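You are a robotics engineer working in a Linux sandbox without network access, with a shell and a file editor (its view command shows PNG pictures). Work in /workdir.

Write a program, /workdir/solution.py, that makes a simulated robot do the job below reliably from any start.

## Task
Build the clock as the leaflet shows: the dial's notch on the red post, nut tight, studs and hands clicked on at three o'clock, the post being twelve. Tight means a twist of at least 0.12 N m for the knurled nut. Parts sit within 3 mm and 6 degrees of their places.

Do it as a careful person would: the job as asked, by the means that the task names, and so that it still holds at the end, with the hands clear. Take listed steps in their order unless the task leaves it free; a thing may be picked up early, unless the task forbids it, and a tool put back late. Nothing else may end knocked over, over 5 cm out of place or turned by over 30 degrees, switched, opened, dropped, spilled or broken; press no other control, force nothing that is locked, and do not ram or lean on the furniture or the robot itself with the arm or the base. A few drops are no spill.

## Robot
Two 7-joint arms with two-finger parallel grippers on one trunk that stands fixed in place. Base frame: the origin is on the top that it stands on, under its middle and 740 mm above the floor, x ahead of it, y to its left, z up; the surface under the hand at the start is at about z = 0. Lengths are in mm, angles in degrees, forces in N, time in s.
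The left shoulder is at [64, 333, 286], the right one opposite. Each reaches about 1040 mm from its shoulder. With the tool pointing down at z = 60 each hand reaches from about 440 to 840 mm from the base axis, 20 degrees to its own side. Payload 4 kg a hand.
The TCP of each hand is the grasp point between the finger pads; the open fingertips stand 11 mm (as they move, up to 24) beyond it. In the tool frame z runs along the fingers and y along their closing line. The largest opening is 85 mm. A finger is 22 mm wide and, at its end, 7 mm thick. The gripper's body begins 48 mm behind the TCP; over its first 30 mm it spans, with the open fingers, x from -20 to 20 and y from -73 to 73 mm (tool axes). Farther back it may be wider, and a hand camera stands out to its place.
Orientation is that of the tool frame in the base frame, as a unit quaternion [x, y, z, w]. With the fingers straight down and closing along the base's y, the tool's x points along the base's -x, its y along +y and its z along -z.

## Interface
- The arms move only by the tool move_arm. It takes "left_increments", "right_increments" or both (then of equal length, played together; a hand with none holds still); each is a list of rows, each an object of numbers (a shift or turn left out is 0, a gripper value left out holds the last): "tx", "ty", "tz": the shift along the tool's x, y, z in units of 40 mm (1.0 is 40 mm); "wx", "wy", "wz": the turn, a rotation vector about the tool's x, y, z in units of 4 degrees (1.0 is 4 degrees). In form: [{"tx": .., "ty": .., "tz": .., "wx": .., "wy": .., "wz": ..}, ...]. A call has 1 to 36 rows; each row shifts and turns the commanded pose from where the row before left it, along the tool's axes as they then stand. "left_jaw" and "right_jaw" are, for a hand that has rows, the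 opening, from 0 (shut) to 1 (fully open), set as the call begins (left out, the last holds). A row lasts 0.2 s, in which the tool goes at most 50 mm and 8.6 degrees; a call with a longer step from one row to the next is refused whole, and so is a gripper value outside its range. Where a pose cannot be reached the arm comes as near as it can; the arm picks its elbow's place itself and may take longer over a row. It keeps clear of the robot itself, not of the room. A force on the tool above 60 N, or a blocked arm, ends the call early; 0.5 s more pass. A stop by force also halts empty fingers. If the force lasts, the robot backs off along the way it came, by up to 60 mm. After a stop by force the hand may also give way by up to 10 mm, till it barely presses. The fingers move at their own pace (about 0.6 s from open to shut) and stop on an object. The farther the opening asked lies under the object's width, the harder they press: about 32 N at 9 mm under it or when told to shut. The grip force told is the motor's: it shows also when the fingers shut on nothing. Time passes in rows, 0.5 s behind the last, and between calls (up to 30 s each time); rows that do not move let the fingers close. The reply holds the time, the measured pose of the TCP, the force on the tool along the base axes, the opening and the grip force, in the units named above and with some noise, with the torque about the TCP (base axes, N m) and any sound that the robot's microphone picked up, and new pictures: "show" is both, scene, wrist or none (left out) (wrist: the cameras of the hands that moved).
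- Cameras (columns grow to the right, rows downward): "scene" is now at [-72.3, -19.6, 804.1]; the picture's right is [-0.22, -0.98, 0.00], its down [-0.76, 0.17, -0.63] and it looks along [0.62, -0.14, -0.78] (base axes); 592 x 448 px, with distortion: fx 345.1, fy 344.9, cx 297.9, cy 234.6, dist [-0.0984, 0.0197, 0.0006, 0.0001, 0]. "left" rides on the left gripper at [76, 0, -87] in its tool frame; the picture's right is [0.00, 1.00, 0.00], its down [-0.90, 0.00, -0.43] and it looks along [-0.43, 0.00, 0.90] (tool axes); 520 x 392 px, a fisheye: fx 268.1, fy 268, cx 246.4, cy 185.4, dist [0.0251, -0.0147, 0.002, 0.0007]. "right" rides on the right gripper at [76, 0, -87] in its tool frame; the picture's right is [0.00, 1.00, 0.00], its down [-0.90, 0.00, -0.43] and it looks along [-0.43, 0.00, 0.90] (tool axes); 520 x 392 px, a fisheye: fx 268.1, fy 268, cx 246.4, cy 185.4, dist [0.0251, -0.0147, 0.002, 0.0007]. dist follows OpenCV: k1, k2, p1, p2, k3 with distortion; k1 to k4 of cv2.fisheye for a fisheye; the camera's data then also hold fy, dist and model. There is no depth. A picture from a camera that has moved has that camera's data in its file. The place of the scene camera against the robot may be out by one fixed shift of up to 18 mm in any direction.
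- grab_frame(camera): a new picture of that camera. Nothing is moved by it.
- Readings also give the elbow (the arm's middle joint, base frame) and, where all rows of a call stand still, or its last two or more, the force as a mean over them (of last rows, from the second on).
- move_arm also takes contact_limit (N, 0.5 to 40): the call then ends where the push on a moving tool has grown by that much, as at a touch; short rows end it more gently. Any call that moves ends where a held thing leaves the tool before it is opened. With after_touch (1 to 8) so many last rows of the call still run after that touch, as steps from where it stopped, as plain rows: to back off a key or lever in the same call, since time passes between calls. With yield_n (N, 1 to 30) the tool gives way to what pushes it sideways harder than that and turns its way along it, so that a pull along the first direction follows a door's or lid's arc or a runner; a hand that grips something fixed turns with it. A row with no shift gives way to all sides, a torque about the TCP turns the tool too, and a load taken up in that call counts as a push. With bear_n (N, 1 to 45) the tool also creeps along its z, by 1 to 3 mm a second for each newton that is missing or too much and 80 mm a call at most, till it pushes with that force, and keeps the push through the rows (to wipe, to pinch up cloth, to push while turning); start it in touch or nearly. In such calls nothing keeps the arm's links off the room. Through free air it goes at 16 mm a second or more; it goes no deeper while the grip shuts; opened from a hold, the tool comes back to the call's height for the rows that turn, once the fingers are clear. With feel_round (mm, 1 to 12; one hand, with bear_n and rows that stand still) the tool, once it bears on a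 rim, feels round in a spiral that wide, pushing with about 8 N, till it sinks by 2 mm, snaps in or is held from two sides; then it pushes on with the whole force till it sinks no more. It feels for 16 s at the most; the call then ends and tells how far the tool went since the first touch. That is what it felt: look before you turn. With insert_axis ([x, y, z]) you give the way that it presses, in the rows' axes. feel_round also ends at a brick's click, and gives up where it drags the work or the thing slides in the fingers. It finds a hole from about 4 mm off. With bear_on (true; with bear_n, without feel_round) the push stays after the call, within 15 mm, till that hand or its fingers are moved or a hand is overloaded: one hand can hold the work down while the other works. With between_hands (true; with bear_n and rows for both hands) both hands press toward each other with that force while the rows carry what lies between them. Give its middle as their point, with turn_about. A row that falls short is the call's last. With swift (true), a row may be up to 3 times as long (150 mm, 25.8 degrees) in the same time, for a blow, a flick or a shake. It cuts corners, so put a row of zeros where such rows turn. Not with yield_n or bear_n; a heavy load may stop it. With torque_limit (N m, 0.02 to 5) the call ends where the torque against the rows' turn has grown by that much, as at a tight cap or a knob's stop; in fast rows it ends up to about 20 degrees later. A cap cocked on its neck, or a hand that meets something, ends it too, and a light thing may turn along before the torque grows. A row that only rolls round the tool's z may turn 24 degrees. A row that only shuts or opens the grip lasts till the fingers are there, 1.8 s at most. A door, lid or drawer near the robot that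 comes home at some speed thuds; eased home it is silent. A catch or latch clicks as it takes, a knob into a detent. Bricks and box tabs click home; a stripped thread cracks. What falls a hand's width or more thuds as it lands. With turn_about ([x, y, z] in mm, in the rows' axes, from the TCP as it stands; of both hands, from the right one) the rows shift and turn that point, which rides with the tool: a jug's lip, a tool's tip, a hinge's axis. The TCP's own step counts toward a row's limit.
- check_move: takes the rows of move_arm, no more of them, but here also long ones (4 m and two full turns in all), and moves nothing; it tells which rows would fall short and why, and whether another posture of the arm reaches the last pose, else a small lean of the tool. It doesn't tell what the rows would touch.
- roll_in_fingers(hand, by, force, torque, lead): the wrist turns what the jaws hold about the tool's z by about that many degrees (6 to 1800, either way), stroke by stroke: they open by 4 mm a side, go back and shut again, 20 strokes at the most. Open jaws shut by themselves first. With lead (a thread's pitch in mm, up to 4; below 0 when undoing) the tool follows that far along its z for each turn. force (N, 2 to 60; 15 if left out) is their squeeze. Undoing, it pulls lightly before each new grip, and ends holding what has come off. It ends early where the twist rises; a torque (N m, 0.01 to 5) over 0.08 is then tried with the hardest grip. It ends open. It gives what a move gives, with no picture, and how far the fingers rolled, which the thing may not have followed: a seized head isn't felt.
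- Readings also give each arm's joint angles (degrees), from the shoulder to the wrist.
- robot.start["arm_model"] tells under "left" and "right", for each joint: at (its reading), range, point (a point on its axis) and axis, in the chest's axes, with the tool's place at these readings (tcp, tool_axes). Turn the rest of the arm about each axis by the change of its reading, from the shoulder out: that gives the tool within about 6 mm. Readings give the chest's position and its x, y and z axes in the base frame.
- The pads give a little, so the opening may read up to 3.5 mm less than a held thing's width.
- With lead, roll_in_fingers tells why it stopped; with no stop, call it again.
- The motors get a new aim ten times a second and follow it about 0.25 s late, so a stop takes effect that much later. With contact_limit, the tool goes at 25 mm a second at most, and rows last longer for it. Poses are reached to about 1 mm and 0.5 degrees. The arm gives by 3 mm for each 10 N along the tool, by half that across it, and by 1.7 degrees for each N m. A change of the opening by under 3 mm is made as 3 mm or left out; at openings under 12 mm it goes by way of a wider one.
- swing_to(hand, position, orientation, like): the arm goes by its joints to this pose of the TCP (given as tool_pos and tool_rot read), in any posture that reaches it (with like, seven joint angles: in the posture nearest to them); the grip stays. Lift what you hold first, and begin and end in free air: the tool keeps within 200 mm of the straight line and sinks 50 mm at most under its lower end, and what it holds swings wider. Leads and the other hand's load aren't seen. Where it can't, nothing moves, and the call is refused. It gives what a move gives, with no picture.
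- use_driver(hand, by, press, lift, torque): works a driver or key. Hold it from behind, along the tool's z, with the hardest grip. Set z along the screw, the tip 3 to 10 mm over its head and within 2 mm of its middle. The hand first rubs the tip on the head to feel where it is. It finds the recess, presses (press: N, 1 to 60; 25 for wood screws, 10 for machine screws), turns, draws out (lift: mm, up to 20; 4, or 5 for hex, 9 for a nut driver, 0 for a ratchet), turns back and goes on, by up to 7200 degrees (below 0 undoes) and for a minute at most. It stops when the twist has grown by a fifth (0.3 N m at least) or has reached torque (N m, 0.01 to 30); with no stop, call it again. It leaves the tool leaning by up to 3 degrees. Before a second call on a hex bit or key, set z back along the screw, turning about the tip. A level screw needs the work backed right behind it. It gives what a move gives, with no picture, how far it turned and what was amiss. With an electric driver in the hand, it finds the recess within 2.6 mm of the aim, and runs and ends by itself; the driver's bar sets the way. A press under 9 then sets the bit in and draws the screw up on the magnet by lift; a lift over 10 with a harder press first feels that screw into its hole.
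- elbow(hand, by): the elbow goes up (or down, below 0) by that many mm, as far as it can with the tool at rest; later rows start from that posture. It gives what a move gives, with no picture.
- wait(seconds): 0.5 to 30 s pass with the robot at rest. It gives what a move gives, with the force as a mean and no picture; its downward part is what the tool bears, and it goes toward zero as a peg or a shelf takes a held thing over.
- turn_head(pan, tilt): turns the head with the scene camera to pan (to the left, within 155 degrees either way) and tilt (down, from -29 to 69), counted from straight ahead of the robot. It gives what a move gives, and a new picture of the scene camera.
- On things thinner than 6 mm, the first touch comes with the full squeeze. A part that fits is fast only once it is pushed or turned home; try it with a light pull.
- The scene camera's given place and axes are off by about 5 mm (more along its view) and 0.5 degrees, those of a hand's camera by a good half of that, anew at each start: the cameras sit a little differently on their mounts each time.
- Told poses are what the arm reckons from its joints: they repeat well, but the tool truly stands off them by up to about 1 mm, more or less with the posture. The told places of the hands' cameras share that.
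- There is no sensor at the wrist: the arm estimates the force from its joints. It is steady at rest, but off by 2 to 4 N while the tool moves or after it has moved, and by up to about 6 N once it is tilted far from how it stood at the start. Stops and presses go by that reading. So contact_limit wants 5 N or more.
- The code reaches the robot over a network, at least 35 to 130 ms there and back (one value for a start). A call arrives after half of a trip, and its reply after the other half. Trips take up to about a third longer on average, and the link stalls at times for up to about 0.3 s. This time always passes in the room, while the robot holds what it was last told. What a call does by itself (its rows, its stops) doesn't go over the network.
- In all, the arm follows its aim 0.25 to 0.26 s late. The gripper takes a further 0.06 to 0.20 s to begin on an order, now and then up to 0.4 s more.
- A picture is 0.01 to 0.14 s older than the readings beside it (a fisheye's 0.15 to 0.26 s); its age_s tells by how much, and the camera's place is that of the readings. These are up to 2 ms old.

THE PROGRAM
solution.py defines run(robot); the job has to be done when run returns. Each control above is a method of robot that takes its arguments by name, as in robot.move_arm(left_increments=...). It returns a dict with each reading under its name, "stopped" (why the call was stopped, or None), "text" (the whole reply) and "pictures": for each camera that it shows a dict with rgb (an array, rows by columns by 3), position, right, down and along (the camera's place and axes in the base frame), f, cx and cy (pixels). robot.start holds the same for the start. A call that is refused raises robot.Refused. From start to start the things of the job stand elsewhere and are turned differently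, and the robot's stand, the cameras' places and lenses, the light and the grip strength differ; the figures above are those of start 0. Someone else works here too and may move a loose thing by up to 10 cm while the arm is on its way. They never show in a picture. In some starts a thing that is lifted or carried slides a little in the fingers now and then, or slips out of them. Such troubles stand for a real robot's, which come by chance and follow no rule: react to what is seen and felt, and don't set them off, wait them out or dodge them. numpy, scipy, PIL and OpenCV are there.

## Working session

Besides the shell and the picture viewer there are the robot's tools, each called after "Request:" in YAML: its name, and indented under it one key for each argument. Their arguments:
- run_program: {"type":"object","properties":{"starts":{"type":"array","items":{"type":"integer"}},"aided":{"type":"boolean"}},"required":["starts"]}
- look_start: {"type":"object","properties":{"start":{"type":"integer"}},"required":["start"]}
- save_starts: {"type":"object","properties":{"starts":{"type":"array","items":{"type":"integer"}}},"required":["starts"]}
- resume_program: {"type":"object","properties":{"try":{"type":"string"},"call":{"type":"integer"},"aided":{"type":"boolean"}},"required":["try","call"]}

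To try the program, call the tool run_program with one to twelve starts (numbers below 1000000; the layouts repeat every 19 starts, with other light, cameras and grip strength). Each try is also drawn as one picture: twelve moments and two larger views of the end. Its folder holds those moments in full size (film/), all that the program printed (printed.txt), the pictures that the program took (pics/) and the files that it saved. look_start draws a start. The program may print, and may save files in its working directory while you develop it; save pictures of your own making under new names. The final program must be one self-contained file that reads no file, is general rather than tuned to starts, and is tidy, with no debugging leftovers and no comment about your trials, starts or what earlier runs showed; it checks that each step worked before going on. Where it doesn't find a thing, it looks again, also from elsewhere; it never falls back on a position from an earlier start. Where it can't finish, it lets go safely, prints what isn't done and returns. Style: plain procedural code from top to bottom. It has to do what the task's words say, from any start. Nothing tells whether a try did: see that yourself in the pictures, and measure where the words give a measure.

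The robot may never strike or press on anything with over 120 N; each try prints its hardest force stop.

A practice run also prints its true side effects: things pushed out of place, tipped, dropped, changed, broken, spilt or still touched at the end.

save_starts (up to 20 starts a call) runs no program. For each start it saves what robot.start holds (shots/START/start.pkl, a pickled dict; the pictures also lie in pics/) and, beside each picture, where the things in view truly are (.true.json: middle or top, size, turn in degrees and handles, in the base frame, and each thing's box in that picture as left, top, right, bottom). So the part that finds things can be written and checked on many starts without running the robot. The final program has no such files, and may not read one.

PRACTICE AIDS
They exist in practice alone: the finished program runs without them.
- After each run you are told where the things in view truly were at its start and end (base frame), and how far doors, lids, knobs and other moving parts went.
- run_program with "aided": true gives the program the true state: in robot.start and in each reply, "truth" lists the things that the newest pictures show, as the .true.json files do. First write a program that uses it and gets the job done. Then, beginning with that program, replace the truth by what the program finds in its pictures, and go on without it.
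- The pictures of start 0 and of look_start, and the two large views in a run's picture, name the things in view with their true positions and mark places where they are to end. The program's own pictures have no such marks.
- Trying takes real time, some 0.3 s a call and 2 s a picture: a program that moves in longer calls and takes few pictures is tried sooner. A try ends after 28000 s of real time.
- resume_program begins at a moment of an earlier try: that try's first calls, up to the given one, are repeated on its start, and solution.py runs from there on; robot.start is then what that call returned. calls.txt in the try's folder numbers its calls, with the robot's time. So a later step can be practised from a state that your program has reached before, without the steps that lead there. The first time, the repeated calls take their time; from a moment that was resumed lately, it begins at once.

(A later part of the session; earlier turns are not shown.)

```bash
cd /workdir && python final.py && wc -l solution.py && python -c "import ast;ast.parse(open('solution.py').read())" && grep -n "open(\|pickle\|truth\|savez\|imwrite" solution.py | head; ls
```

```text
unused top: set()
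1717 lines; longest 130
1717 solution.py
b1.py
build.py
cal0.npy
d1.py
drop.py
e1.py
e10.py
e11.py
e12.py
e2.py
e3.py
e4.py
e5.py
e6.py
e7.py
e8.py
e9.py
ed.py
el.py
final.py
full.py
geo.py
h1.py
h2.py
h3.py
h4.py
hs.py
hs2.py
ih.py
ih2.py
jumps.py
k1.py
kin.py
lg.sh
lg2.sh
lg3.sh
lib0.py
m1.py
m2.py
m3.py
m4.py
m5.py
mont.py
mounts.pkl
mv.py
off.py
p1.py
p2.py
pics
probe.py
runs
s1.py
s10.py
s11.py
s12.py
s2.py
s3.py
s4.py
s5.py
s6.py
s7.py
s8.py
s9.py
shots
sol_038.py
solution.py
src
src_bak023
src_bak046
src_bak047
src_old
start0
t1.py
t2.py
t3.py
t4.py
t5.py
t6.py
v
x1.py
x2.py
x3.py
x4.py
x5.py
y1.py
y2.py
z.py
z2.py
```

```bash
cd /workdir && sed -n 1,420p solution.py
```

```text
"""Builds the poured wall clock in its jig, in the leaflet's order.

Lengths are in mm, angles in degrees, forces in N. A "place" is [x, y, z, yaw] in the base frame.
"""
from itertools import product

import cv2
import numpy as np
from scipy.ndimage import map_coordinates, uniform_filter1d
from scipy.spatial.transform import Rotation

# The robot.
SHOULDER = np.array([60.0, -330.0, 286.0])      # of the right arm, which does the work
WRIST, REACH = 310.0, 715.0                     # TCP to wrist, and shoulder to wrist at most
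POSTURE = [5.0, 20.0, 0.0, 85.0, 0.0, 75.0, 0.0]  # its joint angles with the elbow up and the wrist bent down
CAMERA = np.array([76.0, 0.0, -87.0])           # in the tool's axes
UP, STILL = np.array([0.0, 0.0, 1.0]), np.zeros(3)
TRAVEL_Z = 125.0                                # TCP height at which a held part clears everything on the board

# What is fixed on the board, in the board's axes: middle, half sizes and top.
BOARD, RACK, BAR = (0, 0, 380, 167, 6), (265, -17, 66, 12, 18), (270, -92, 45, 4, 16)
HAND_RESTS = [(204, 61, 31, 7, 18), (214, 116, 41, 7, 18)]
PEDESTAL = (-225, 22, 36)

# The clock in its jig: the height of each part's underside, and the radius of the stud holes and the posts.
SEAT = {"movement": 36.0, "rubber washer": 52.0, "dial": 55.0, "brass washer": 61.0, "nut": 62.6, "stud": 61.0,
        "hour hand": 71.6, "minute hand": 78.1}
JIG_LEVELS = [14.0, 36.0, 43.0, 52.0, 61.0]     # its plate, its nest, its rim, the movement's top and the dial's
BUSH_TOP, SHAFT_TOP = 70.5, 84.5
DIAL_RADIUS, HOLE_RADIUS, RED_POST_RADIUS = 85.0, 68.75, 82.0

# Everything that the program knows while it runs.
known = {}


class Trouble(Exception):
    """A step that cannot be completed."""


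# ---------------------------------------------------------------- geometry

def heading(angle):
    return np.array([np.cos(np.radians(angle)), np.sin(np.radians(angle)), 0.0])


def angle_of(vector):
    return np.degrees(np.arctan2(vector[1], vector[0]))


def wrap(angle, period=360.0):
    return (angle + period / 2) % period - period / 2


def turn(vector):
    """Rotation matrix of a rotation vector in degrees."""
    return Rotation.from_rotvec(vector, degrees=True).as_matrix()


def turn_vector(matrix):
    return Rotation.from_matrix(matrix).as_rotvec(degrees=True)


def at(xy, z):
    return np.array([xy[0], xy[1], z], float)


def apart(a, b):
    return float(np.hypot(a[0] - b[0], a[1] - b[1]))


def to_base(place, points):
    return np.asarray(points, float) @ turn(UP * place[3]).T + place[:3]


def to_local(place, points):
    return (np.asarray(points, float) - place[:3]) @ turn(UP * place[3])


def downward(yaw, lean=0.0):
    """Tool pointing down, its camera looking along yaw, the fingers leaning that way by lean."""
    return turn(UP * yaw) @ turn([0.0, 180.0 - lean, 0.0])


# ---------------------------------------------------------------- moving the arms

def command(name, **arguments):
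    known["reply"] = getattr(known["robot"], name)(**{key: value for key, value in arguments.items() if value is not None})
    heard = str(known["reply"].get("heard", ""))
    known["clicks"] += heard.count("snap") - heard.count("pop")
    if "left the tool" in str(known["reply"]["stopped"]):
        known["lost"] = pose()[0]
    if "on something outside" in str(known["reply"]["stopped"]):
        raise Trouble("the arm has run into something")
    return known["reply"]


def pose(hand="right"):
    reply = known["reply"]
    return np.array(reply[hand + "_tool_pos"], float), Rotation.from_quat(reply[hand + "_tool_rot"]).as_matrix()


def gap(hand="right"):
    return known["reply"][hand + "_finger_gap"]


def force(hand="right"):
    return np.array(known["reply"][hand + "_ft_force"], float)


def tip_reach(opening):
    """How far the fingertips stand beyond the TCP at this opening."""
    return np.sqrt(57.4 ** 2 - (opening / 2 - 5.4) ** 2) - 33.1


def follow(hand, poses, step=45.0, swing=8.0, still=0, jaw=None, **options):
    """Goes through the poses on straight lines, from the pose last commanded."""
    position, rotation = known["aim"][hand]
    rows = []
    for goal, goal_rotation in poses:
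        spin = turn_vector(rotation.T @ goal_rotation)
        rolls_only = np.linalg.norm(goal - position) < 0.01 and np.hypot(*spin[:2]) < 0.01
        count = int(max(np.linalg.norm(goal - position) / step, np.linalg.norm(spin) / (22 if rolls_only else swing))) + 1
        for i in range(count):
            shift = (rotation @ turn(spin * i / count)).T @ (goal - position) / count
            values = np.r_[shift / 40, spin / count / 4]
            rows.append(dict(zip(("tx", "ty", "tz", "wx", "wy", "wz"), map(float, values))))
        position, rotation = np.array(goal, float), goal_rotation
    rows += [{}] * still
    if jaw is not None:
        options[hand + "_jaw"] = float(np.clip(jaw / 85, 0, 1))
    known["aim"][hand] = position, rotation
    for first in range(0, len(rows), 36):
        reply = command("move_arm", **{hand + "_increments": rows[first:first + 36]}, **options)
        if reply["stopped"]:
            known["aim"][hand] = pose(hand)
            break
    return reply


def move(position, rotation=None, hand="right", **options):
    rotation = known["aim"][hand][1] if rotation is None else rotation
    return follow(hand, [(np.array(position, float), rotation)], **options)


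def shift(vector, hand="right", **options):
    return move(known["aim"][hand][0] + vector, None, hand, **options)


def approach(position, rotation, lifts=(14.0, 7.0, 0.0), limit=8):
    """Comes down to a pose in steps, taking out after each what the arm is off. False where it touches on the way."""
    trim = np.zeros(3)
    for number, lift in enumerate(lifts):
        goal = position + lift * UP
        step = 30 if number == 0 else 2.5
        if move(goal + trim, rotation, step=step, contact_limit=limit if number else None)["stopped"]:
            return False
        trim = np.clip(trim + 0.7 * (goal - pose()[0]) / (1 + 0.4 * number), -2, 2)
    return True


def set_jaw(opening):
    shift(STILL, jaw=opening, still=2)


def yaw_of(rotation):
    return angle_of(rotation[:, 1]) - 90


def bearing(point):
    return angle_of(point[:3] - SHOULDER)


def roll_of(yaw, point):
    """The yaw of a downward tool against its arm; the wrist covers about 15 to 345 of it."""
    return (yaw - bearing(point)) % 360


def roll_now():
    """The tool's roll, with the wrist joint telling which turn of it this is."""
    position, rotation = known["aim"]["right"]
    rough = known["reply"]["right_joint angles"][6] + 170
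    return rough + wrap(roll_of(yaw_of(rotation), position) - rough)


def lean_for(point):
    """The lean that a tool at roll 180 needs to work at a far point."""
    return -float(np.clip((apart(point, SHOULDER) - 680) / 4, 0, 45))


def reachable(position, rotation, margin=0):
    """Whether the right arm can take this pose; a tool that leans far has to come in from the left of its arm."""
    wrist = at(position, max(position[2], 100)) - WRIST * rotation[:, 2]
    middle, spread = (180, 165 - margin) if rotation[2, 2] < -0.8 else (90, 35 - margin / 2)
    return np.linalg.norm(wrist - SHOULDER) < REACH - margin and abs(roll_of(yaw_of(rotation), position) - middle) < spread


def take_posture():
    """Lifts the right hand clear of everything and swings its arm into the working posture."""
    move(at(pose()[0], 370))
    command("swing_to", hand="right", position=[500, -330, 380], orientation=[1, 0, 0, 0], like=POSTURE)
    known["aim"]["right"] = pose()


def travel(position, yaw, lean=0.0, height=TRAVEL_Z, **options):
    """Takes the tool over everything to a new pose, rolling the way that the wrist allows. False where it falls short.

    A tool that leans far is righted before it rolls, so that the wrist doesn't flip over."""
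    if known["reply"]["right_joint angles"][5] < 0 and pose()[1][2, 2] < -0.9:
        take_posture()
    start, rotation = known["aim"]["right"]
    rolls = roll_now(), roll_of(yaw, position)
    leans = np.array([np.degrees(np.arctan2(rotation[:, 2] @ heading(yaw_of(rotation)), -rotation[2, 2])), lean])
    if np.any(leans > -50):
        leans[leans < -50] = 0.0
    a, b = at(start, max(start[2], height)), at(position, max(position[2], height))
    poses = [(a, rotation)] if a[2] > start[2] + 1 else []
    parts = int(max(abs(rolls[1] - rolls[0]) / 30, apart(a, b) / 170)) + 1
    for part in np.arange(int(rotation[2, 2] < -0.65), parts + 1) / parts:
        point = a + (b - a) * part
        poses.append((point, downward(bearing(point) + np.interp(part, [0, 1], rolls), np.interp(part, [0, 1], leans))))
    if leans[1] != lean:
        poses.append((b, downward(yaw, lean)))
    if b[2] > position[2]:
        poses.append((np.array(position, float), downward(yaw, lean)))
    return arrive(poses, **options)


def arrive(poses, still=2, **options):
    """Follows the poses and tells whether the tool got to the last of them."""
    stopped = follow("right", poses, still=still, **options)["stopped"]
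    position, rotation = known["aim"]["right"] = pose()
    goal, goal_rotation = poses[-1]
    return not stopped and np.linalg.norm(position - goal) < 6 and np.linalg.norm(turn_vector(rotation.T @ goal_rotation)) < 3


# ---------------------------------------------------------------- the cameras

def view_of(picture, camera):
    axes = np.array([picture["right"], picture["down"], picture["along"]], float).T
    view = dict(picture, camera=camera, axes=Rotation.from_matrix(axes).as_matrix())
    view["image"] = cv2.GaussianBlur(np.asarray(picture["rgb"], np.float32), (0, 0), 0.6)
    view["free"] = np.ones(view["image"].shape[:2], np.uint8)
    if camera != "scene":
        view["tool"], view["gap"] = pose(camera), gap(camera)
        mask_gripper(view)
    return view


def look(camera="right"):
    return view_of(known["robot"].grab_frame(camera=camera)["pictures"][camera], camera)


def camera_pose(view):
    """The told pose of the camera, corrected by what was measured of its mount."""
    mount = view["mount"] if "mount" in view else known["mount"][view["camera"]]
    return view["position"] + view["axes"] @ mount[:3], view["axes"] @ turn(mount[3:])


def project(view, points):
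    origin, axes = camera_pose(view)
    q, k = (np.asarray(points, float) - origin) @ axes, view["dist"]
    radius = np.maximum(np.hypot(q[..., 0], q[..., 1]), 1e-9)
    if view["model"] == "fisheye":
        bent = np.minimum(np.arctan2(radius, q[..., 2]), 1.6)
        bent = bent * np.polyval([k[3], k[2], k[1], k[0], 1], bent ** 2)
    else:
        bent = np.minimum(radius / np.maximum(q[..., 2], 1e-3), 3.0)
        bent = bent * np.polyval([k[1], k[0], 1], bent ** 2)
    scale = bent / radius
    return np.stack([view["f"] * scale * q[..., 0] + view["cx"], view["fy"] * scale * q[..., 1] + view["cy"]], -1)


def mask_gripper(view):
    """Marks the pixels that the gripper and the lens's rim hide."""
    position, rotation = view["tool"]
    half, tip = view["gap"] / 2, tip_reach(view["gap"])
    hidden = np.zeros_like(view["free"])
    boxes = [(-22, 22, -76, 76, -85, -45)]
    for side in (1, -1):
        boxes.append((-12, 12, side * (half - 1), side * (half + 9), tip - 38, tip + 1))
        boxes.append((-12, 12, side * (half + 5), side * (half + 16), tip - 38, tip - 14))
        boxes.append((-20, 20, side * (half - 1), side * 76, -50, tip - 36))
    for box in boxes:
        corners = np.array(np.meshgrid(*[np.linspace(box[i], box[i + 1], 4) for i in (0, 2, 4)])).reshape(3, -1).T
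        hull = cv2.convexHull(np.round(project(view, corners @ rotation.T + position)).astype(np.int32))
        cv2.fillConvexPoly(hidden, hull, 1)
    rows, columns = np.indices(hidden.shape)
    hidden[np.hypot(columns - view["cx"], rows - view["cy"]) > 285] = 1
    view["free"] = 1 - cv2.dilate(hidden, np.ones((7, 7), np.uint8))


def sample(image, pixels):
    return map_coordinates(image, [pixels[..., 1], pixels[..., 0]], order=1, mode="constant")


def top_view(view, image, middle, z, half, scale):
    """An image of this view as seen on the level z from above: rows along y, columns along x."""
    steps = np.arange(-half, half + scale / 2, scale)
    x, y = np.meshgrid(middle[0] + steps, middle[1] + steps)
    points = np.stack([x, y, np.full_like(x, z)], -1)
    pixels = project(view, points)
    return sample(image, pixels), sample(view["free"].astype(np.float32), pixels) > 0.99, points


def match(view, image, middle, z, reach, scale, pattern, size, yaws=(0,), count=1):
    """The places within reach of a middle where pattern(x, y) lies best on the image, each with how strongly it shows.

    The pattern is +1 where the image should be high and -1 where it should be low, and spreads out by size."""
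    top, seen, points = top_view(view, image, middle, z, reach + size, scale)
    near = np.linalg.norm(points - at(middle, z), axis=2) < reach
    steps = np.arange(-int(size / scale), int(size / scale) + 1) * scale
    x, y = np.meshgrid(steps, steps)
    layers = np.dstack([seen, seen * top]).astype(np.float32)
    best, best_yaw = np.full(top.shape, -9.0), np.zeros(top.shape)
    for yaw in yaws:
        c, s, _ = heading(yaw)
        signs = pattern(c * x + s * y, c * y - s * x)
        score, share = 0.0, 1.0
        for sign in (1, -1):
            kernel = (signs == sign).astype(np.float32) / np.sum(signs == sign)
            weight, total = cv2.split(cv2.filter2D(layers, -1, kernel, borderType=cv2.BORDER_CONSTANT))
            score = score + sign * total / np.maximum(weight, 0.01)
            share = np.minimum(share, weight)
        better = near & (share > 0.55) & (score > best)
        best[better], best_yaw[better] = score[better], yaw
    peaks = []
    for _ in range(count):
        index = np.unravel_index(np.argmax(best), best.shape)
        peaks.append((np.r_[points[index], best_yaw[index]], float(best[index])))
        best[np.linalg.norm(points - points[index], axis=2) < min(size, 30)] = -9.0
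    return peaks


def disc(outer, inner=-np.inf):
    """The signed distance from a disc or a ring."""
    return lambda x, y: np.maximum(np.hypot(x, y) - outer, inner - np.hypot(x, y))


def strip(first, last, half_width):
    """The signed distance from a rectangle that lies along x."""
    return lambda x, y: np.maximum(np.maximum(first - x, x - last), np.abs(y) - half_width)


def rimmed(rim, *shapes):
    """The pattern of a thing made of these shapes: +1 on it and -1 on a rim around it."""
    def pattern(x, y):
        distance = np.min([shape(x, y) for shape in shapes], 0)
        return 2 * (distance < 0) - (distance < rim)

    return pattern


def brightness(view):
    return np.sqrt(view["image"].mean(2) / 255)


def darkness(view):
    return -brightness(view)


def red_light(view):
    return view["image"][..., 0] / 255


def yellowness(view):
    return view["image"] @ [1, 1, -2] / (view["image"].sum(2) + 30)


def brassiness(view):
    """Yellowness with the wood toned down."""
    return 2 * np.clip(yellowness(view), 0, 0.5) ** 2


def gleam(view):
    """High on the well lit top of a brass part, low on its wall."""
    return view["image"] @ [0.5, 0.5, -1] / np.sqrt(255 * np.median(view["image"]) + 1)


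def warmth(view):
    """Red over blue, as a logarithm: high on wood and brass, low on the blue board."""
    return np.log((view["image"][..., 0] + 8) / (view["image"][..., 2] + 8))


def woodiness(view):
    return np.clip(warmth(view), -0.3, 0.5)


def redness(view):
    return np.log((view["image"][..., 0] + 8) / (view["image"][..., 1] + 8))


# ---------------------------------------------------------------- fitting outlines to pictures
# An outline has a row for each edge point: x, y, z, the outward direction, and the wall's depth below it.

def ring(radius, z, wall=0.0, middle=(0.0, 0.0), count=28):
    """A round edge; a radius below zero makes it the edge of a hole."""
    angles = np.arange(count) * 360 / count
    out = np.c_[np.cos(np.radians(angles)), np.sin(np.radians(angles))]
    return np.c_[middle + radius * out, np.full(count, z), angles, np.full(count, wall)]


def path(corners, z, wall=0.0, spacing=4.0):
    """Straight edges through these corners, with the thing on their left."""
    rows = []
    for a, b in zip(np.array(corners[:-1], float), np.array(corners[1:], float)):
        count = max(int(apart(a, b) / spacing), 1)
        rows += [[*(a + (b - a) * (i + 1) / (count + 1)), z, angle_of(b - a) - 90, wall] for i in range(count)]
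    return np.array(rows)


def box(half_x, half_y, z, wall=0.0, spacing=4.0):
    return path([(half_x, -half_y), (half_x, half_y), (-half_x, half_y), (-half_x, -half_y), (half_x, -half_y)],
                z, wall, spacing)


def draw(view, outline, place):
    """The pixels of an outline at a place, and the outward direction at each of them.

    A wall that faces the camera shows its foot. Two more values in the place tilt the thing about its own x and y."""
    rotation = turn(UP * place[3]) if len(place) == 4 else turn(UP * place[3]) @ turn([*place[4:6], 0])
```

Request:
run_program:
  starts: [139,140,141,142,143,144,145,146,147,148,149,150]
  aided: false

```text
start 139: the program ran to its end; ended at 918 s after 525 calls; force stops 0; side effects: none; picture: runs/053_start139/film.png
truly, at the start (base frame, mm): clock jig middle [639.0, -385.0, 38.0], turned 135.0 degrees; clock movement middle [621.0, -163.0, 30.0], turned -171.0 degrees; rubber washer middle [549.0, -127.0, 17.0], turned 135.0 degrees; poured dial middle [803.0, -538.0, 39.0], turned 100.0 degrees; brass washer middle [513.0, -92.0, 17.0], turned 135.0 degrees; knurled nut middle [523.0, -245.0, 10.0], turned -86.0 degrees; hour stud middle [535.0, -187.0, 13.0], turned 91.0 degrees; hour stud middle [424.0, -190.0, 13.0], turned -129.0 degrees; hour stud middle [520.0, -153.0, 13.0], turned 124.0 degrees; hour stud middle [398.0, -114.0, 13.0], turned -101.0 degrees; hour hand middle [470.0, -264.0, 21.0], turned 135.0 degrees; minute hand middle [425.0, -297.0, 21.0], turned 45.0 degrees; leaflet middle [400.0, -553.0, 133.0], turned 135.0 degrees; clock work board middle [659.0, -364.0, 18.0], turned 135.0 degrees
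truly, at the end (base frame, mm): clock jig middle [639.0, -385.0, 38.0], turned 136.0 degrees; clock movement middle [642.0, -380.0, 60.0], turned 46.0 degrees; rubber washer middle [642.0, -380.0, 54.0], turned 22.0 degrees; poured dial middle [642.0, -379.0, 58.0], turned 136.0 degrees; brass washer middle [642.0, -380.0, 62.0], turned -8.0 degrees; knurled nut middle [642.0, -380.0, 66.0], turned -151.0 degrees; hour stud middle [592.0, -332.0, 62.0], turned 127.0 degrees; hour stud middle [690.0, -330.0, 62.0], turned 47.0 degrees; hour stud middle [594.0, -429.0, 62.0], turned 104.0 degrees; hour stud middle [692.0, -427.0, 62.0], turned -28.0 degrees; hour hand middle [632.0, -370.0, 74.0], turned 135.0 degrees; minute hand middle [626.0, -398.0, 81.0], turned 136.0 degrees; clock work board middle [659.0, -365.0, 18.0], turned 135.0 degrees; leaflet middle [400.0, -553.0, 133.0], turned 135.0 degrees
The clock is built.

start 140: the program ran to its end; ended at 766 s after 450 calls; force stops 0; side effects: none; picture: runs/053_start140/film.png
truly, at the start (base frame, mm): clock jig middle [707.0, -456.0, 38.0], turned 134.0 degrees; clock movement middle [423.0, -214.0, 30.0], turned 50.0 degrees; rubber washer middle [623.0, -195.0, 17.0], turned 134.0 degrees; poured dial middle [868.0, -613.0, 39.0], turned 99.0 degrees; brass washer middle [589.0, -160.0, 17.0], turned 134.0 degrees; knurled nut middle [713.0, -301.0, 10.0], turned -158.0 degrees; hour stud middle [593.0, -272.0, 19.0], turned -46.0 degrees; hour stud middle [614.0, -151.0, 13.0], turned 163.0 degrees; hour stud middle [535.0, -247.0, 13.0], turned -64.0 degrees; hour stud middle [539.0, -105.0, 13.0], turned -38.0 degrees; hour hand middle [542.0, -331.0, 21.0], turned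 134.0 degrees; minute hand middle [496.0, -363.0, 21.0], turned 44.0 degrees; leaflet middle [483.0, -652.0, 133.0], turned 140.0 degrees; clock work board middle [728.0, -436.0, 18.0], turned 134.0 degrees
truly, at the end (base frame, mm): clock jig middle [708.0, -456.0, 38.0], turned 134.0 degrees; clock movement middle [711.0, -451.0, 60.0], turned -136.0 degrees; rubber washer middle [711.0, -451.0, 54.0], turned 174.0 degrees; poured dial middle [711.0, -452.0, 58.0], turned 134.0 degrees; brass washer middle [711.0, -451.0, 62.0], turned 173.0 degrees; knurled nut middle [711.0, -451.0, 66.0], turned 138.0 degrees; hour stud middle [663.0, -402.0, 62.0], turned -128.0 degrees; hour stud middle [662.0, -500.0, 62.0], turned 157.0 degrees; hour stud middle [759.0, -501.0, 62.0], turned -148.0 degrees; hour stud middle [760.0, -403.0, 62.0], turned -56.0 degrees; hour hand middle [701.0, -441.0, 74.0], turned 134.0 degrees; minute hand middle [693.0, -467.0, 81.0], turned 132.0 degrees; clock work board middle [728.0, -436.0, 18.0], turned 134.0 degrees; leaflet middle [483.0, -652.0, 133.0], turned 140.0 degrees
The clock is built.

start 141: the program ran to its end; ended at 862 s after 474 calls; force stops 0; side effects: none; picture: runs/053_start141/film.png
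truly, at the start (base frame, mm): clock jig middle [680.0, -437.0, 38.0], turned 135.0 degrees; clock movement middle [393.0, -257.0, 30.0], turned 7.0 degrees; rubber washer middle [592.0, -179.0, 17.0], turned 135.0 degrees; poured dial middle [843.0, -592.0, 39.0], turned 100.0 degrees; brass washer middle [557.0, -143.0, 17.0], turned 135.0 degrees; knurled nut middle [614.0, -317.0, 10.0], turned -79.0 degrees; hour stud middle [652.0, -204.0, 13.0], turned -4.0 degrees; hour stud middle [530.0, -164.0, 13.0], turned 90.0 degrees; hour stud middle [549.0, -208.0, 13.0], turned 85.0 degrees; hour stud middle [494.0, -115.0, 13.0], turned 152.0 degrees; hour hand middle [513.0, -315.0, 21.0], turned 135.0 degrees; minute hand middle [467.0, -348.0, 21.0], turned 45.0 degrees; leaflet middle [509.0, -630.0, 133.0], turned 136.0 degrees; clock work board middle [700.0, -417.0, 18.0], turned 135.0 degrees
truly, at the end (base frame, mm): clock jig middle [680.0, -437.0, 38.0], turned 135.0 degrees; clock movement middle [684.0, -432.0, 60.0], turned 135.0 degrees; rubber washer middle [685.0, -432.0, 54.0], turned 18.0 degrees; poured dial middle [684.0, -433.0, 58.0], turned 135.0 degrees; brass washer middle [684.0, -432.0, 62.0], turned 23.0 degrees; knurled nut middle [684.0, -432.0, 66.0], turned -174.0 degrees; hour stud middle [636.0, -482.0, 62.0], turned 15.0 degrees; hour stud middle [733.0, -384.0, 62.0], turned -97.0 degrees; hour stud middle [733.0, -482.0, 62.0], turned 180.0 degrees; hour stud middle [636.0, -384.0, 62.0], turned 50.0 degrees; hour hand middle [674.0, -422.0, 74.0], turned 136.0 degrees; minute hand middle [667.0, -449.0, 81.0], turned 133.0 degrees; clock work board middle [700.0, -417.0, 18.0], turned 135.0 degrees; leaflet middle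 [509.0, -630.0, 133.0], turned 136.0 degrees
The clock is built.

start 142: the program ran to its end; ended at 201 s after 123 calls; force stops 0; side effects: none; picture: runs/053_start142/film.png
truly, at the start (base frame, mm): clock jig middle [680.0, -437.0, 38.0], turned 135.0 degrees; clock movement middle [705.0, -234.0, 30.0], turned -15.0 degrees; rubber washer middle [592.0, -178.0, 17.0], turned 135.0 degrees; poured dial middle [843.0, -592.0, 39.0], turned 100.0 degrees; brass washer middle [557.0, -143.0, 17.0], turned 135.0 degrees; knurled nut middle [622.0, -337.0, 10.0], turned -9.0 degrees; hour stud middle [557.0, -280.0, 13.0], turned -157.0 degrees; hour stud middle [518.0, -266.0, 13.0], turned -77.0 degrees; hour stud middle [535.0, -186.0, 13.0], turned 73.0 degrees; hour stud middle [467.0, -95.0, 7.0], turned 85.0 degrees; hour hand middle [513.0, -315.0, 21.0], turned 135.0 degrees; minute hand middle [467.0, -347.0, 21.0], turned 45.0 degrees; leaflet middle [496.0, -629.0, 133.0], turned 133.0 degrees; clock work board middle [700.0, -417.0, 18.0], turned 135.0 degrees
truly, at the end (base frame, mm): clock jig middle [680.0, -437.0, 38.0], turned 135.0 degrees; clock movement middle [684.0, -432.0, 60.0], turned 135.0 degrees; rubber washer middle [684.0, -431.0, 54.0], turned 12.0 degrees; poured dial middle [777.0, -574.0, 31.0], turned 91.0 degrees; brass washer middle [557.0, -143.0, 17.0], turned 135.0 degrees; knurled nut middle [622.0, -337.0, 10.0], turned -9.0 degrees; hour stud middle [557.0, -280.0, 13.0], turned -157.0 degrees; hour stud middle [518.0, -266.0, 13.0], turned -77.0 degrees; hour stud middle [535.0, -186.0, 13.0], turned 73.0 degrees; hour stud middle [467.0, -95.0, 7.0], turned 85.0 degrees; hour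 hand middle [513.0, -315.0, 21.0], turned 135.0 degrees; minute hand middle [467.0, -347.0, 21.0], turned 45.0 degrees; clock work board middle [700.0, -417.0, 18.0], turned 135.0 degrees; leaflet middle [496.0, -629.0, 133.0], turned 133.0 degrees
Stopped: the dial is not on its pedestal. Not done: dial, brass washer, nut, studs, hour hand, minute hand.

start 143: the program ran to its end; ended at 721 s after 402 calls; force stops 0; side effects: none; picture: runs/053_start143/film.png
truly, at the start (base frame, mm): clock jig middle [604.0, -354.0, 38.0], turned 135.0 degrees; clock movement middle [336.0, -86.0, 30.0], turned 33.0 degrees; rubber washer middle [515.0, -96.0, 17.0], turned 135.0 degrees; poured dial middle [768.0, -508.0, 39.0], turned 100.0 degrees; brass washer middle [480.0, -61.0, 17.0], turned 135.0 degrees; knurled nut middle [520.0, -280.0, 10.0], turned 27.0 degrees; hour stud middle [505.0, -135.0, 13.0], turned -108.0 degrees; hour stud middle [421.0, -164.0, 13.0], turned -153.0 degrees; hour stud middle [497.0, -60.0, 13.0], turned -43.0 degrees; hour stud middle [453.0, -75.0, 13.0], turned 38.0 degrees; hour hand middle [437.0, -233.0, 21.0], turned 135.0 degrees; minute hand middle [391.0, -265.0, 21.0], turned 45.0 degrees; leaflet middle [375.0, -531.0, 133.0], turned 131.0 degrees; clock work board middle [624.0, -334.0, 18.0], turned 135.0 degrees
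truly, at the end (base frame, mm): clock jig middle [604.0, -354.0, 38.0], turned 135.0 degrees; clock movement middle [608.0, -350.0, 60.0], turned -135.0 degrees; rubber washer middle [608.0, -350.0, 54.0], turned 17.0 degrees; poured dial middle [608.0, -350.0, 58.0], turned 135.0 degrees; brass washer middle [608.0, -350.0, 62.0], turned -4.0 degrees; knurled nut middle [608.0, -350.0, 66.0], turned 40.0 degrees; hour stud middle [560.0, -399.0, 62.0], turned -103.0 degrees; hour stud middle [657.0, -301.0, 62.0], turned 32.0 degrees; hour stud middle [657.0, -399.0, 62.0], turned 41.0 degrees; hour stud middle [559.0, -302.0, 62.0], turned -56.0 degrees; hour hand middle [598.0, -340.0, 74.0], turned 136.0 degrees; minute hand middle [591.0, -367.0, 81.0], turned 135.0 degrees; clock work board middle [624.0, -334.0, 18.0], turned 135.0 degrees; leaflet middle [375.0, -531.0, 133.0], turned 131.0 degrees
The clock is built.

start 144: the program ran to its end; ended at 853 s after 467 calls; force stops 0; side effects: none; picture: runs/053_start144/film.png
truly, at the start (base frame, mm): clock jig middle [666.0, -414.0, 38.0], turned 135.0 degrees; clock movement middle [790.0, -312.0, 30.0], turned 176.0 degrees; rubber washer middle [581.0, -155.0, 17.0], turned 135.0 degrees; poured dial middle [828.0, -570.0, 39.0], turned 100.0 degrees; brass washer middle [546.0, -119.0, 17.0], turned 135.0 degrees; knurled nut middle [562.0, -262.0, 10.0], turned -60.0 degrees; hour stud middle [533.0, -269.0, 13.0], turned -50.0 degrees; hour stud middle [503.0, -237.0, 13.0], turned -11.0 degrees; hour stud middle [520.0, -125.0, 13.0], turned 20.0 degrees; hour stud middle [456.0, -209.0, 13.0], turned -128.0 degrees; hour hand middle [500.0, -291.0, 21.0],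 turned 135.0 degrees; minute hand middle [454.0, -323.0, 21.0], turned 45.0 degrees; leaflet middle [502.0, -636.0, 133.0], turned 130.0 degrees
truly, at the end (base frame, mm): clock jig middle [666.0, -415.0, 38.0], turned 135.0 degrees; clock movement middle [670.0, -411.0, 60.0], turned -45.0 degrees; rubber washer middle [670.0, -411.0, 54.0], turned 16.0 degrees; poured dial middle [670.0, -411.0, 58.0], turned 134.0 degrees; knurled nut middle [670.0, -411.0, 66.0], turned -46.0 degrees; hour stud middle [718.0, -461.0, 62.0], turned 43.0 degrees; hour stud middle [620.0, -459.0, 62.0], turned -128.0 degrees; hour stud middle [622.0, -362.0, 62.0], turned -80.0 degrees; hour stud middle [720.0, -364.0, 62.0], turned 51.0 degrees; hour hand middle [660.0, -400.0, 74.0], turned 133.0 degrees; minute hand middle [653.0, -428.0, 81.0], turned 136.0 degrees; clock work board middle [687.0, -394.0, 18.0], turned 135.0 degrees; leaflet middle [502.0, -636.0, 133.0], turned 130.0 degrees
The clock is built.

start 145: the program ran to its end; ended at 967 s after 527 calls; force stops 0; side effects: none; picture: runs/053_start145/film.png
truly, at the start (base frame, mm): clock jig middle [613.0, -420.0, 38.0], turned 130.0 degrees; clock movement middle [661.0, -199.0, 30.0], turned -163.0 degrees; rubber washer middle [557.0, -143.0, 17.0], turned 135.0 degrees; poured dial middle [808.0, -557.0, 39.0], turned 100.0 degrees; brass washer middle [521.0, -108.0, 17.0], turned 135.0 degrees; knurled nut middle [555.0, -310.0, 10.0], turned 174.0 degrees; hour stud middle [595.0, -146.0, 13.0], turned -44.0 degrees; hour stud middle [440.0, -184.0, 13.0], turned -147.0 degrees; hour stud middle [518.0, -125.0, 12.0], turned 158.0 degrees; hour stud middle [397.0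, -132.0, 13.0], turned 93.0 degrees; hour hand middle [477.0, -280.0, 21.0], turned 135.0 degrees; minute hand middle [432.0, -312.0, 21.0], turned 45.0 degrees; leaflet middle [461.0, -617.0, 133.0], turned 141.0 degrees
truly, at the end (base frame, mm): clock jig middle [614.0, -420.0, 38.0], turned 130.0 degrees; clock movement middle [617.0, -416.0, 60.0], turned 40.0 degrees; rubber washer middle [617.0, -415.0, 54.0], turned 10.0 degrees; poured dial middle [617.0, -416.0, 58.0], turned 130.0 degrees; brass washer middle [617.0, -416.0, 62.0], turned 16.0 degrees; knurled nut middle [617.0, -416.0, 66.0], turned -179.0 degrees; hour stud middle [564.0, -460.0, 62.0], turned -60.0 degrees; hour stud middle [662.0, -469.0, 62.0], turned 94.0 degrees; hour stud middle [573.0, -363.0, 62.0], turned -18.0 degrees; hour stud middle [670.0, -372.0, 62.0], turned -106.0 degrees; hour hand middle [608.0, -405.0, 74.0], turned 131.0 degrees; minute hand middle [599.0, -431.0, 81.0], turned 129.0 degrees; clock work board middle [665.0, -382.0, 18.0], turned 135.0 degrees; leaflet middle [461.0, -617.0, 133.0], turned 141.0 degrees
The clock is built.

start 146: the program ran to its end; ended at 926 s after 519 calls; force stops 0; side effects: none; picture: runs/053_start146/film.png
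truly, at the start (base frame, mm): clock jig middle [609.0, -367.0, 38.0], turned 135.0 degrees; clock movement middle [543.0, -199.0, 30.0], turned 139.0 degrees; rubber washer middle [521.0, -108.0, 17.0], turned 135.0 degrees; poured dial middle [773.0, -521.0, 39.0], turned 100.0 degrees; brass washer middle [486.0, -72.0, 17.0], turned 135.0 degrees; knurled nut middle [491.0, -269.0, 10.0], turned -98.0 degrees; hour stud middle [445.0, -202.0, 13.0], turned -114.0 degrees; hour stud middle [467.0, -159.0, 19.0], turned -45.0 degrees; hour stud middle [429.0, -173.0, 13.0], turned 94.0 degrees; hour stud middle [338.0, -82.0, 7.0], turned 145.0 degrees; hour hand middle [442.0, -245.0, 21.0], turned 135.0 degrees; minute hand middle [396.0, -277.0, 21.0], turned 45.0 degrees; leaflet middle [378.0, -528.0, 133.0], turned 128.0 degrees; clock work board middle [629.0, -346.0, 18.0], turned 135.0 degrees
truly, at the end (base frame, mm): clock jig middle [609.0, -367.0, 38.0], turned 135.0 degrees; clock movement middle [613.0, -362.0, 60.0], turned -45.0 degrees; rubber washer middle [613.0, -363.0, 54.0], turned 9.0 degrees; poured dial middle [613.0, -362.0, 58.0], turned 135.0 degrees; brass washer middle [613.0, -362.0, 62.0], turned -4.0 degrees; knurled nut middle [613.0, -362.0, 66.0], turned -145.0 degrees; hour stud middle [564.0, -412.0, 62.0], turned -102.0 degrees; hour stud middle [661.0, -313.0, 62.0], turned 143.0 degrees; hour stud middle [662.0, -411.0, 62.0], turned -149.0 degrees; hour stud middle [564.0, -314.0, 62.0], turned 57.0 degrees; hour hand middle [603.0, -352.0, 74.0], turned 135.0 degrees; minute hand middle [595.0, -379.0, 81.0], turned 133.0 degrees; clock work board middle [630.0, -346.0, 18.0], turned 135.0 degrees; leaflet middle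 [378.0, -528.0, 133.0], turned 128.0 degrees
The clock is built.

start 147: the program ran to its end; ended at 819 s after 467 calls; force stops 0; side effects: none; picture: runs/053_start147/film.png
truly, at the start (base frame, mm): clock jig middle [726.0, -394.0, 38.0], turned -46.0 degrees; clock movement middle [377.0, -269.0, 30.0], turned 80.0 degrees; rubber washer middle [592.0, -178.0, 17.0], turned 135.0 degrees; poured dial middle [843.0, -592.0, 39.0], turned 100.0 degrees; brass washer middle [557.0, -143.0, 17.0], turned 135.0 degrees; knurled nut middle [575.0, -319.0, 10.0], turned -28.0 degrees; hour stud middle [607.0, -242.0, 13.0], turned -14.0 degrees; hour stud middle [481.0, -213.0, 13.0], turned 24.0 degrees; hour stud middle [521.0, -167.0, 13.0], turned -43.0 degrees; hour stud middle [436.0, -174.0, 13.0], turned -73.0 degrees; hour hand middle [513.0, -315.0, 21.0], turned 135.0 degrees; minute hand middle [467.0, -347.0, 21.0], turned 45.0 degrees; leaflet middle [441.0, -559.0, 133.0], turned 133.0 degrees; clock work board middle [700.0, -417.0, 18.0], turned 135.0 degrees
truly, at the end (base frame, mm): clock jig middle [727.0, -393.0, 38.0], turned -46.0 degrees; clock movement middle [722.0, -397.0, 60.0], turned 44.0 degrees; rubber washer middle [722.0, -396.0, 54.0], turned 26.0 degrees; poured dial middle [722.0, -397.0, 58.0], turned -47.0 degrees; knurled nut middle [722.0, -397.0, 66.0], turned -87.0 degrees; hour stud middle [769.0, -447.0, 62.0], turned -105.0 degrees; hour stud middle [772.0, -349.0, 62.0], turned 13.0 degrees; hour stud middle [674.0, -346.0, 62.0], turned -144.0 degrees; hour stud middle [671.0, -444.0, 62.0], turned -79.0 degrees; hour hand middle [732.0, -408.0, 74.0], turned -47.0 degrees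; minute hand middle [739.0, -380.0, 81.0], turned -46.0 degrees; clock work board middle [700.0, -417.0, 18.0], turned 135.0 degrees; leaflet middle [441.0, -559.0, 133.0], turned 133.0 degrees
The clock is built.

start 148: the program ran to its end; ended at 751 s after 405 calls; force stops 0; side effects: none; picture: runs/053_start148/film.png
truly, at the start (base frame, mm): clock jig middle [550.0, -377.0, 38.0], turned 44.0 degrees; clock movement middle [600.0, -150.0, 30.0], turned 116.0 degrees; rubber washer middle [522.0, -108.0, 17.0], turned 135.0 degrees; poured dial middle [773.0, -521.0, 39.0], turned 100.0 degrees; brass washer middle [486.0, -72.0, 17.0], turned 135.0 degrees; knurled nut middle [491.0, -259.0, 10.0], turned 66.0 degrees; hour stud middle [520.0, -166.0, 13.0], turned -153.0 degrees; hour stud middle [474.0, -121.0, 13.0], turned 58.0 degrees; hour stud middle [439.0, -167.0, 13.0], turned 31.0 degrees; hour stud middle [460.0, -59.0, 13.0], turned 149.0 degrees; hour hand middle [442.0, -244.0, 21.0], turned 135.0 degrees; minute hand middle [396.0, -277.0, 21.0], turned 45.0 degrees; leaflet middle [382.0, -505.0, 133.0], turned 132.0 degrees; clock work board middle [629.0, -346.0, 18.0], turned 135.0 degrees
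truly, at the end (base frame, mm): clock jig middle [550.0, -377.0, 38.0], turned 44.0 degrees; clock movement middle [554.0, -381.0, 60.0], turned -136.0 degrees; rubber washer middle [555.0, -380.0, 54.0], turned 4.0 degrees; poured dial middle [554.0, -380.0, 58.0], turned 44.0 degrees; brass washer middle [554.0, -381.0, 62.0], turned -6.0 degrees; knurled nut middle [554.0, -381.0, 66.0], turned 70.0 degrees; hour stud middle [602.0, -430.0, 62.0], turned -59.0 degrees; hour stud middle [506.0, -331.0, 62.0], turned -37.0 degrees; hour stud middle [504.0, -428.0, 62.0], turned 34.0 degrees; hour stud middle [604.0, -333.0, 62.0], turned 23.0 degrees; hour hand middle [565.0, -370.0, 74.0], turned 45.0 degrees; minute hand middle [538.0, -364.0, 81.0], turned 45.0 degrees; clock work board middle [630.0, -346.0, 18.0], turned 135.0 degrees; leaflet middle [382.0, -505.0, 133.0], turned 132.0 degrees
The clock is built.

start 149: the program ran to its end; ended at 1094 s after 618 calls; force stops 0; side effects: none; picture: runs/053_start149/film.png
truly, at the start (base frame, mm): clock jig middle [645.0, -473.0, 38.0], turned 135.0 degrees; clock movement middle [629.0, -284.0, 30.0], turned -125.0 degrees; rubber washer middle [557.0, -214.0, 17.0], turned 135.0 degrees; poured dial middle [808.0, -627.0, 39.0], turned 100.0 degrees; brass washer middle [521.0, -179.0, 17.0], turned 135.0 degrees; knurled nut middle [568.0, -381.0, 10.0], turned -87.0 degrees; hour stud middle [479.0, -308.0, 13.0], turned 129.0 degrees; hour stud middle [438.0, -272.0, 13.0], turned -115.0 degrees; hour stud middle [477.0, -240.0, 19.0], turned -45.0 degrees; hour stud middle [361.0, -201.0, 7.0], turned 47.0 degrees; hour hand middle [477.0, -351.0, 21.0], turned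 135.0 degrees; minute hand middle [432.0, -383.0, 21.0], turned 45.0 degrees; leaflet middle [441.0, -665.0, 133.0], turned 127.0 degrees; clock work board middle [665.0, -453.0, 18.0], turned 135.0 degrees
truly, at the end (base frame, mm): clock jig middle [645.0, -473.0, 38.0], turned 135.0 degrees; clock movement middle [648.0, -469.0, 60.0], turned 45.0 degrees; poured dial middle [648.0, -468.0, 58.0], turned 135.0 degrees; brass washer middle [648.0, -469.0, 62.0], turned 22.0 degrees; knurled nut middle [648.0, -469.0, 66.0], turned -87.0 degrees; hour stud middle [599.0, -420.0, 62.0], turned 107.0 degrees; hour stud middle [599.0, -518.0, 62.0], turned -101.0 degrees; hour stud middle [697.0, -517.0, 62.0], turned 53.0 degrees; hour stud middle [696.0, -419.0, 62.0], turned -141.0 degrees; hour hand middle [638.0, -458.0, 74.0], turned 135.0 degrees; minute hand middle [631.0, -485.0, 81.0], turned 134.0 degrees; clock work board middle [665.0, -453.0, 18.0], turned 135.0 degrees; leaflet middle [441.0, -665.0, 133.0], turned 127.0 degrees
The clock is built.

start 150: the program ran to its end; ended at 772 s after 442 calls; force stops 0; side effects: none; picture: runs/053_start150/film.png
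truly, at the start (base frame, mm): clock jig middle [603.0, -392.0, 38.0], turned 132.0 degrees; clock movement middle [619.0, -204.0, 30.0], turned -47.0 degrees; rubber washer middle [536.0, -111.0, 17.0], turned 135.0 degrees; poured dial middle [790.0, -523.0, 39.0], turned 100.0 degrees; brass washer middle [501.0, -76.0, 17.0], turned 135.0 degrees; knurled nut middle [526.0, -260.0, 10.0], turned -131.0 degrees; hour stud middle [461.0, -181.0, 13.0], turned 131.0 degrees; hour stud middle [406.0, -152.0, 13.0], turned -146.0 degrees; hour stud middle [462.0, -107.0, 13.0], turned -55.0 degrees; hour stud middle [419.0, -50.0, 13.0], turned 21.0 degrees; hour hand middle [458.0, -249.0, 21.0], turned 135.0 degrees; minute hand middle [412.0, -281.0, 21.0], turned 45.0 degrees; leaflet middle [407.0, -577.0, 133.0], turned 141.0 degrees; clock work board middle [646.0, -349.0, 18.0], turned 135.0 degrees
truly, at the end (base frame, mm): clock jig middle [604.0, -392.0, 38.0], turned 132.0 degrees; clock movement middle [608.0, -388.0, 60.0], turned 132.0 degrees; rubber washer middle [608.0, -388.0, 54.0], turned 14.0 degrees; poured dial middle [608.0, -388.0, 58.0], turned 132.0 degrees; brass washer middle [608.0, -389.0, 62.0], turned -10.0 degrees; knurled nut middle [608.0, -388.0, 66.0], turned -130.0 degrees; hour stud middle [556.0, -434.0, 62.0], turned 121.0 degrees; hour stud middle [654.0, -439.0, 62.0], turned -62.0 degrees; hour stud middle [659.0, -342.0, 62.0], turned 118.0 degrees; hour stud middle [562.0, -337.0, 62.0], turned -87.0 degrees; hour hand middle [598.0, -377.0, 74.0], turned 132.0 degrees; minute hand middle [590.0, -404.0, 81.0], turned 131.0 degrees; clock work board middle [646.0, -349.0, 18.0], turned 135.0 degrees; leaflet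 middle [407.0, -577.0, 133.0], turned 141.0 degrees
The clock is built.
```

View /workdir/runs/053_start142/film.png

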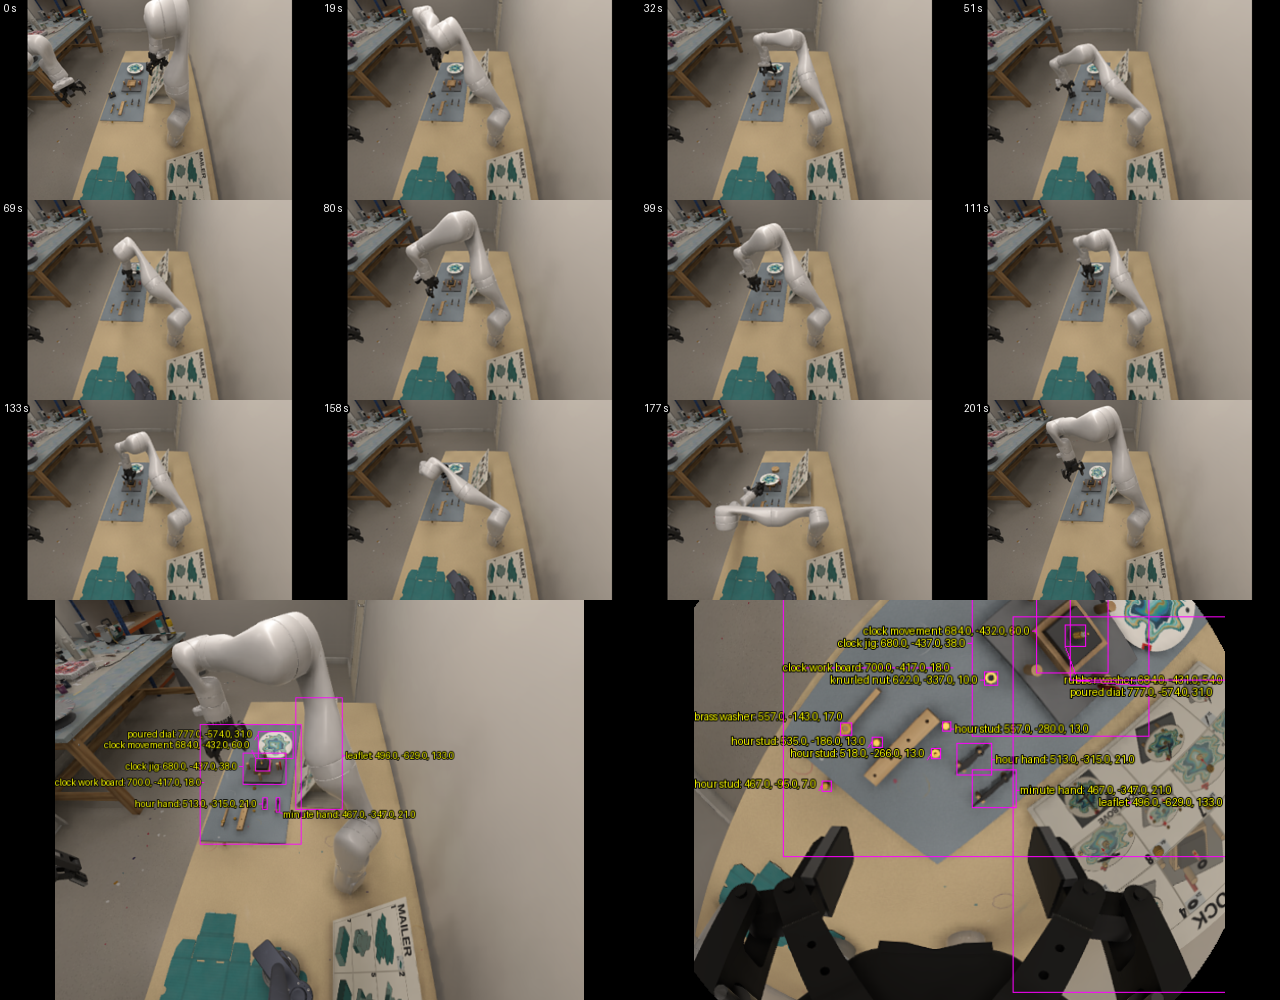

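```bash
cd /workdir && ls runs/053_start142 runs/053_start142/film && ls runs/053_start142/pics | grep png | tr '\n' ' ' && tail -60 runs/053_start142/calls.txt | cut -c1-220; cat runs/053_start142/printed.txt
```

```text
runs/053_start142:
calls.txt
film
film.png
pics
printed.txt
solution.py

runs/053_start142/film:
00_0s.png
01_19s.png
02_32s.png
03_51s.png
04_69s.png
05_80s.png
06_99s.png
07_111s.png
08_133s.png
09_158s.png
10_177s.png
11_201s.png
000_left.png 000_right.png 000_scene.png 005_scene.png 008_right.png 010_right.png 013_right.png 015_right.png 018_right.png 020_right.png 022_right.png 025_right.png 027_right.png 030_right.png 040_right.png 042_right.png 053_right.png 055_right.png 058_right.png 060_right.png 062_right.png 065_right.png 075_right.png 077_right.png 088_right.png 109_right.png 119_right.png 121_right.png 145_right.png 148_right.png 64 103.4 s move_arm
65 104.8 s move_arm
66 106.0 s move_arm
67 108.0 s move_arm
68 109.3 s move_arm
69 111.3 s move_arm
70 113.0 s move_arm
71 113.0 s grab_frame
72 114.4 s move_arm
73 115.2 s move_arm
74 116.2 s move_arm
75 119.9 s move_arm
76 120.9 s move_arm
77 121.8 s move_arm
78 123.6 s move_arm
79 125.0 s move_arm
80 126.4 s move_arm
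81 127.2 s move_arm
82 128.2 s move_arm
83 131.5 s move_arm
84 132.5 s move_arm
85 133.5 s move_arm
86 135.3 s move_arm
87 136.4 s move_arm
88 138.6 s move_arm
89 138.7 s grab_frame
90 140.6 s move_arm
91 141.5 s move_arm
92 143.9 s move_arm
93 145.3 s move_arm
94 148.0 s move_arm
95 149.4 s move_arm
96 151.2 s move_arm
97 151.2 s grab_frame
98 153.3 s move_arm
99 153.4 s grab_frame
100 155.5 s move_arm
101 158.4 s move_arm
102 160.8 s move_arm
103 162.4 s move_arm
104 166.1 s move_arm
105 167.9 s move_arm
106 172.5 s move_arm
107 173.2 s move_arm
108 174.4 s move_arm
109 175.4 s move_arm
110 176.8 s move_arm
111 180.3 s move_arm
112 181.2 s move_arm
113 183.0 s move_arm
114 184.4 s move_arm
115 187.0 s move_arm
116 190.4 s move_arm
117 192.6 s move_arm
118 195.4 s move_arm
119 195.4 s grab_frame
120 196.9 s move_arm
121 196.9 s grab_frame
122 197.8 s move_arm
123 200.6 s move_arm
Stopped: the dial is not on its pedestal. Not done: dial, brass washer, nut, studs, hour hand, minute hand.
```

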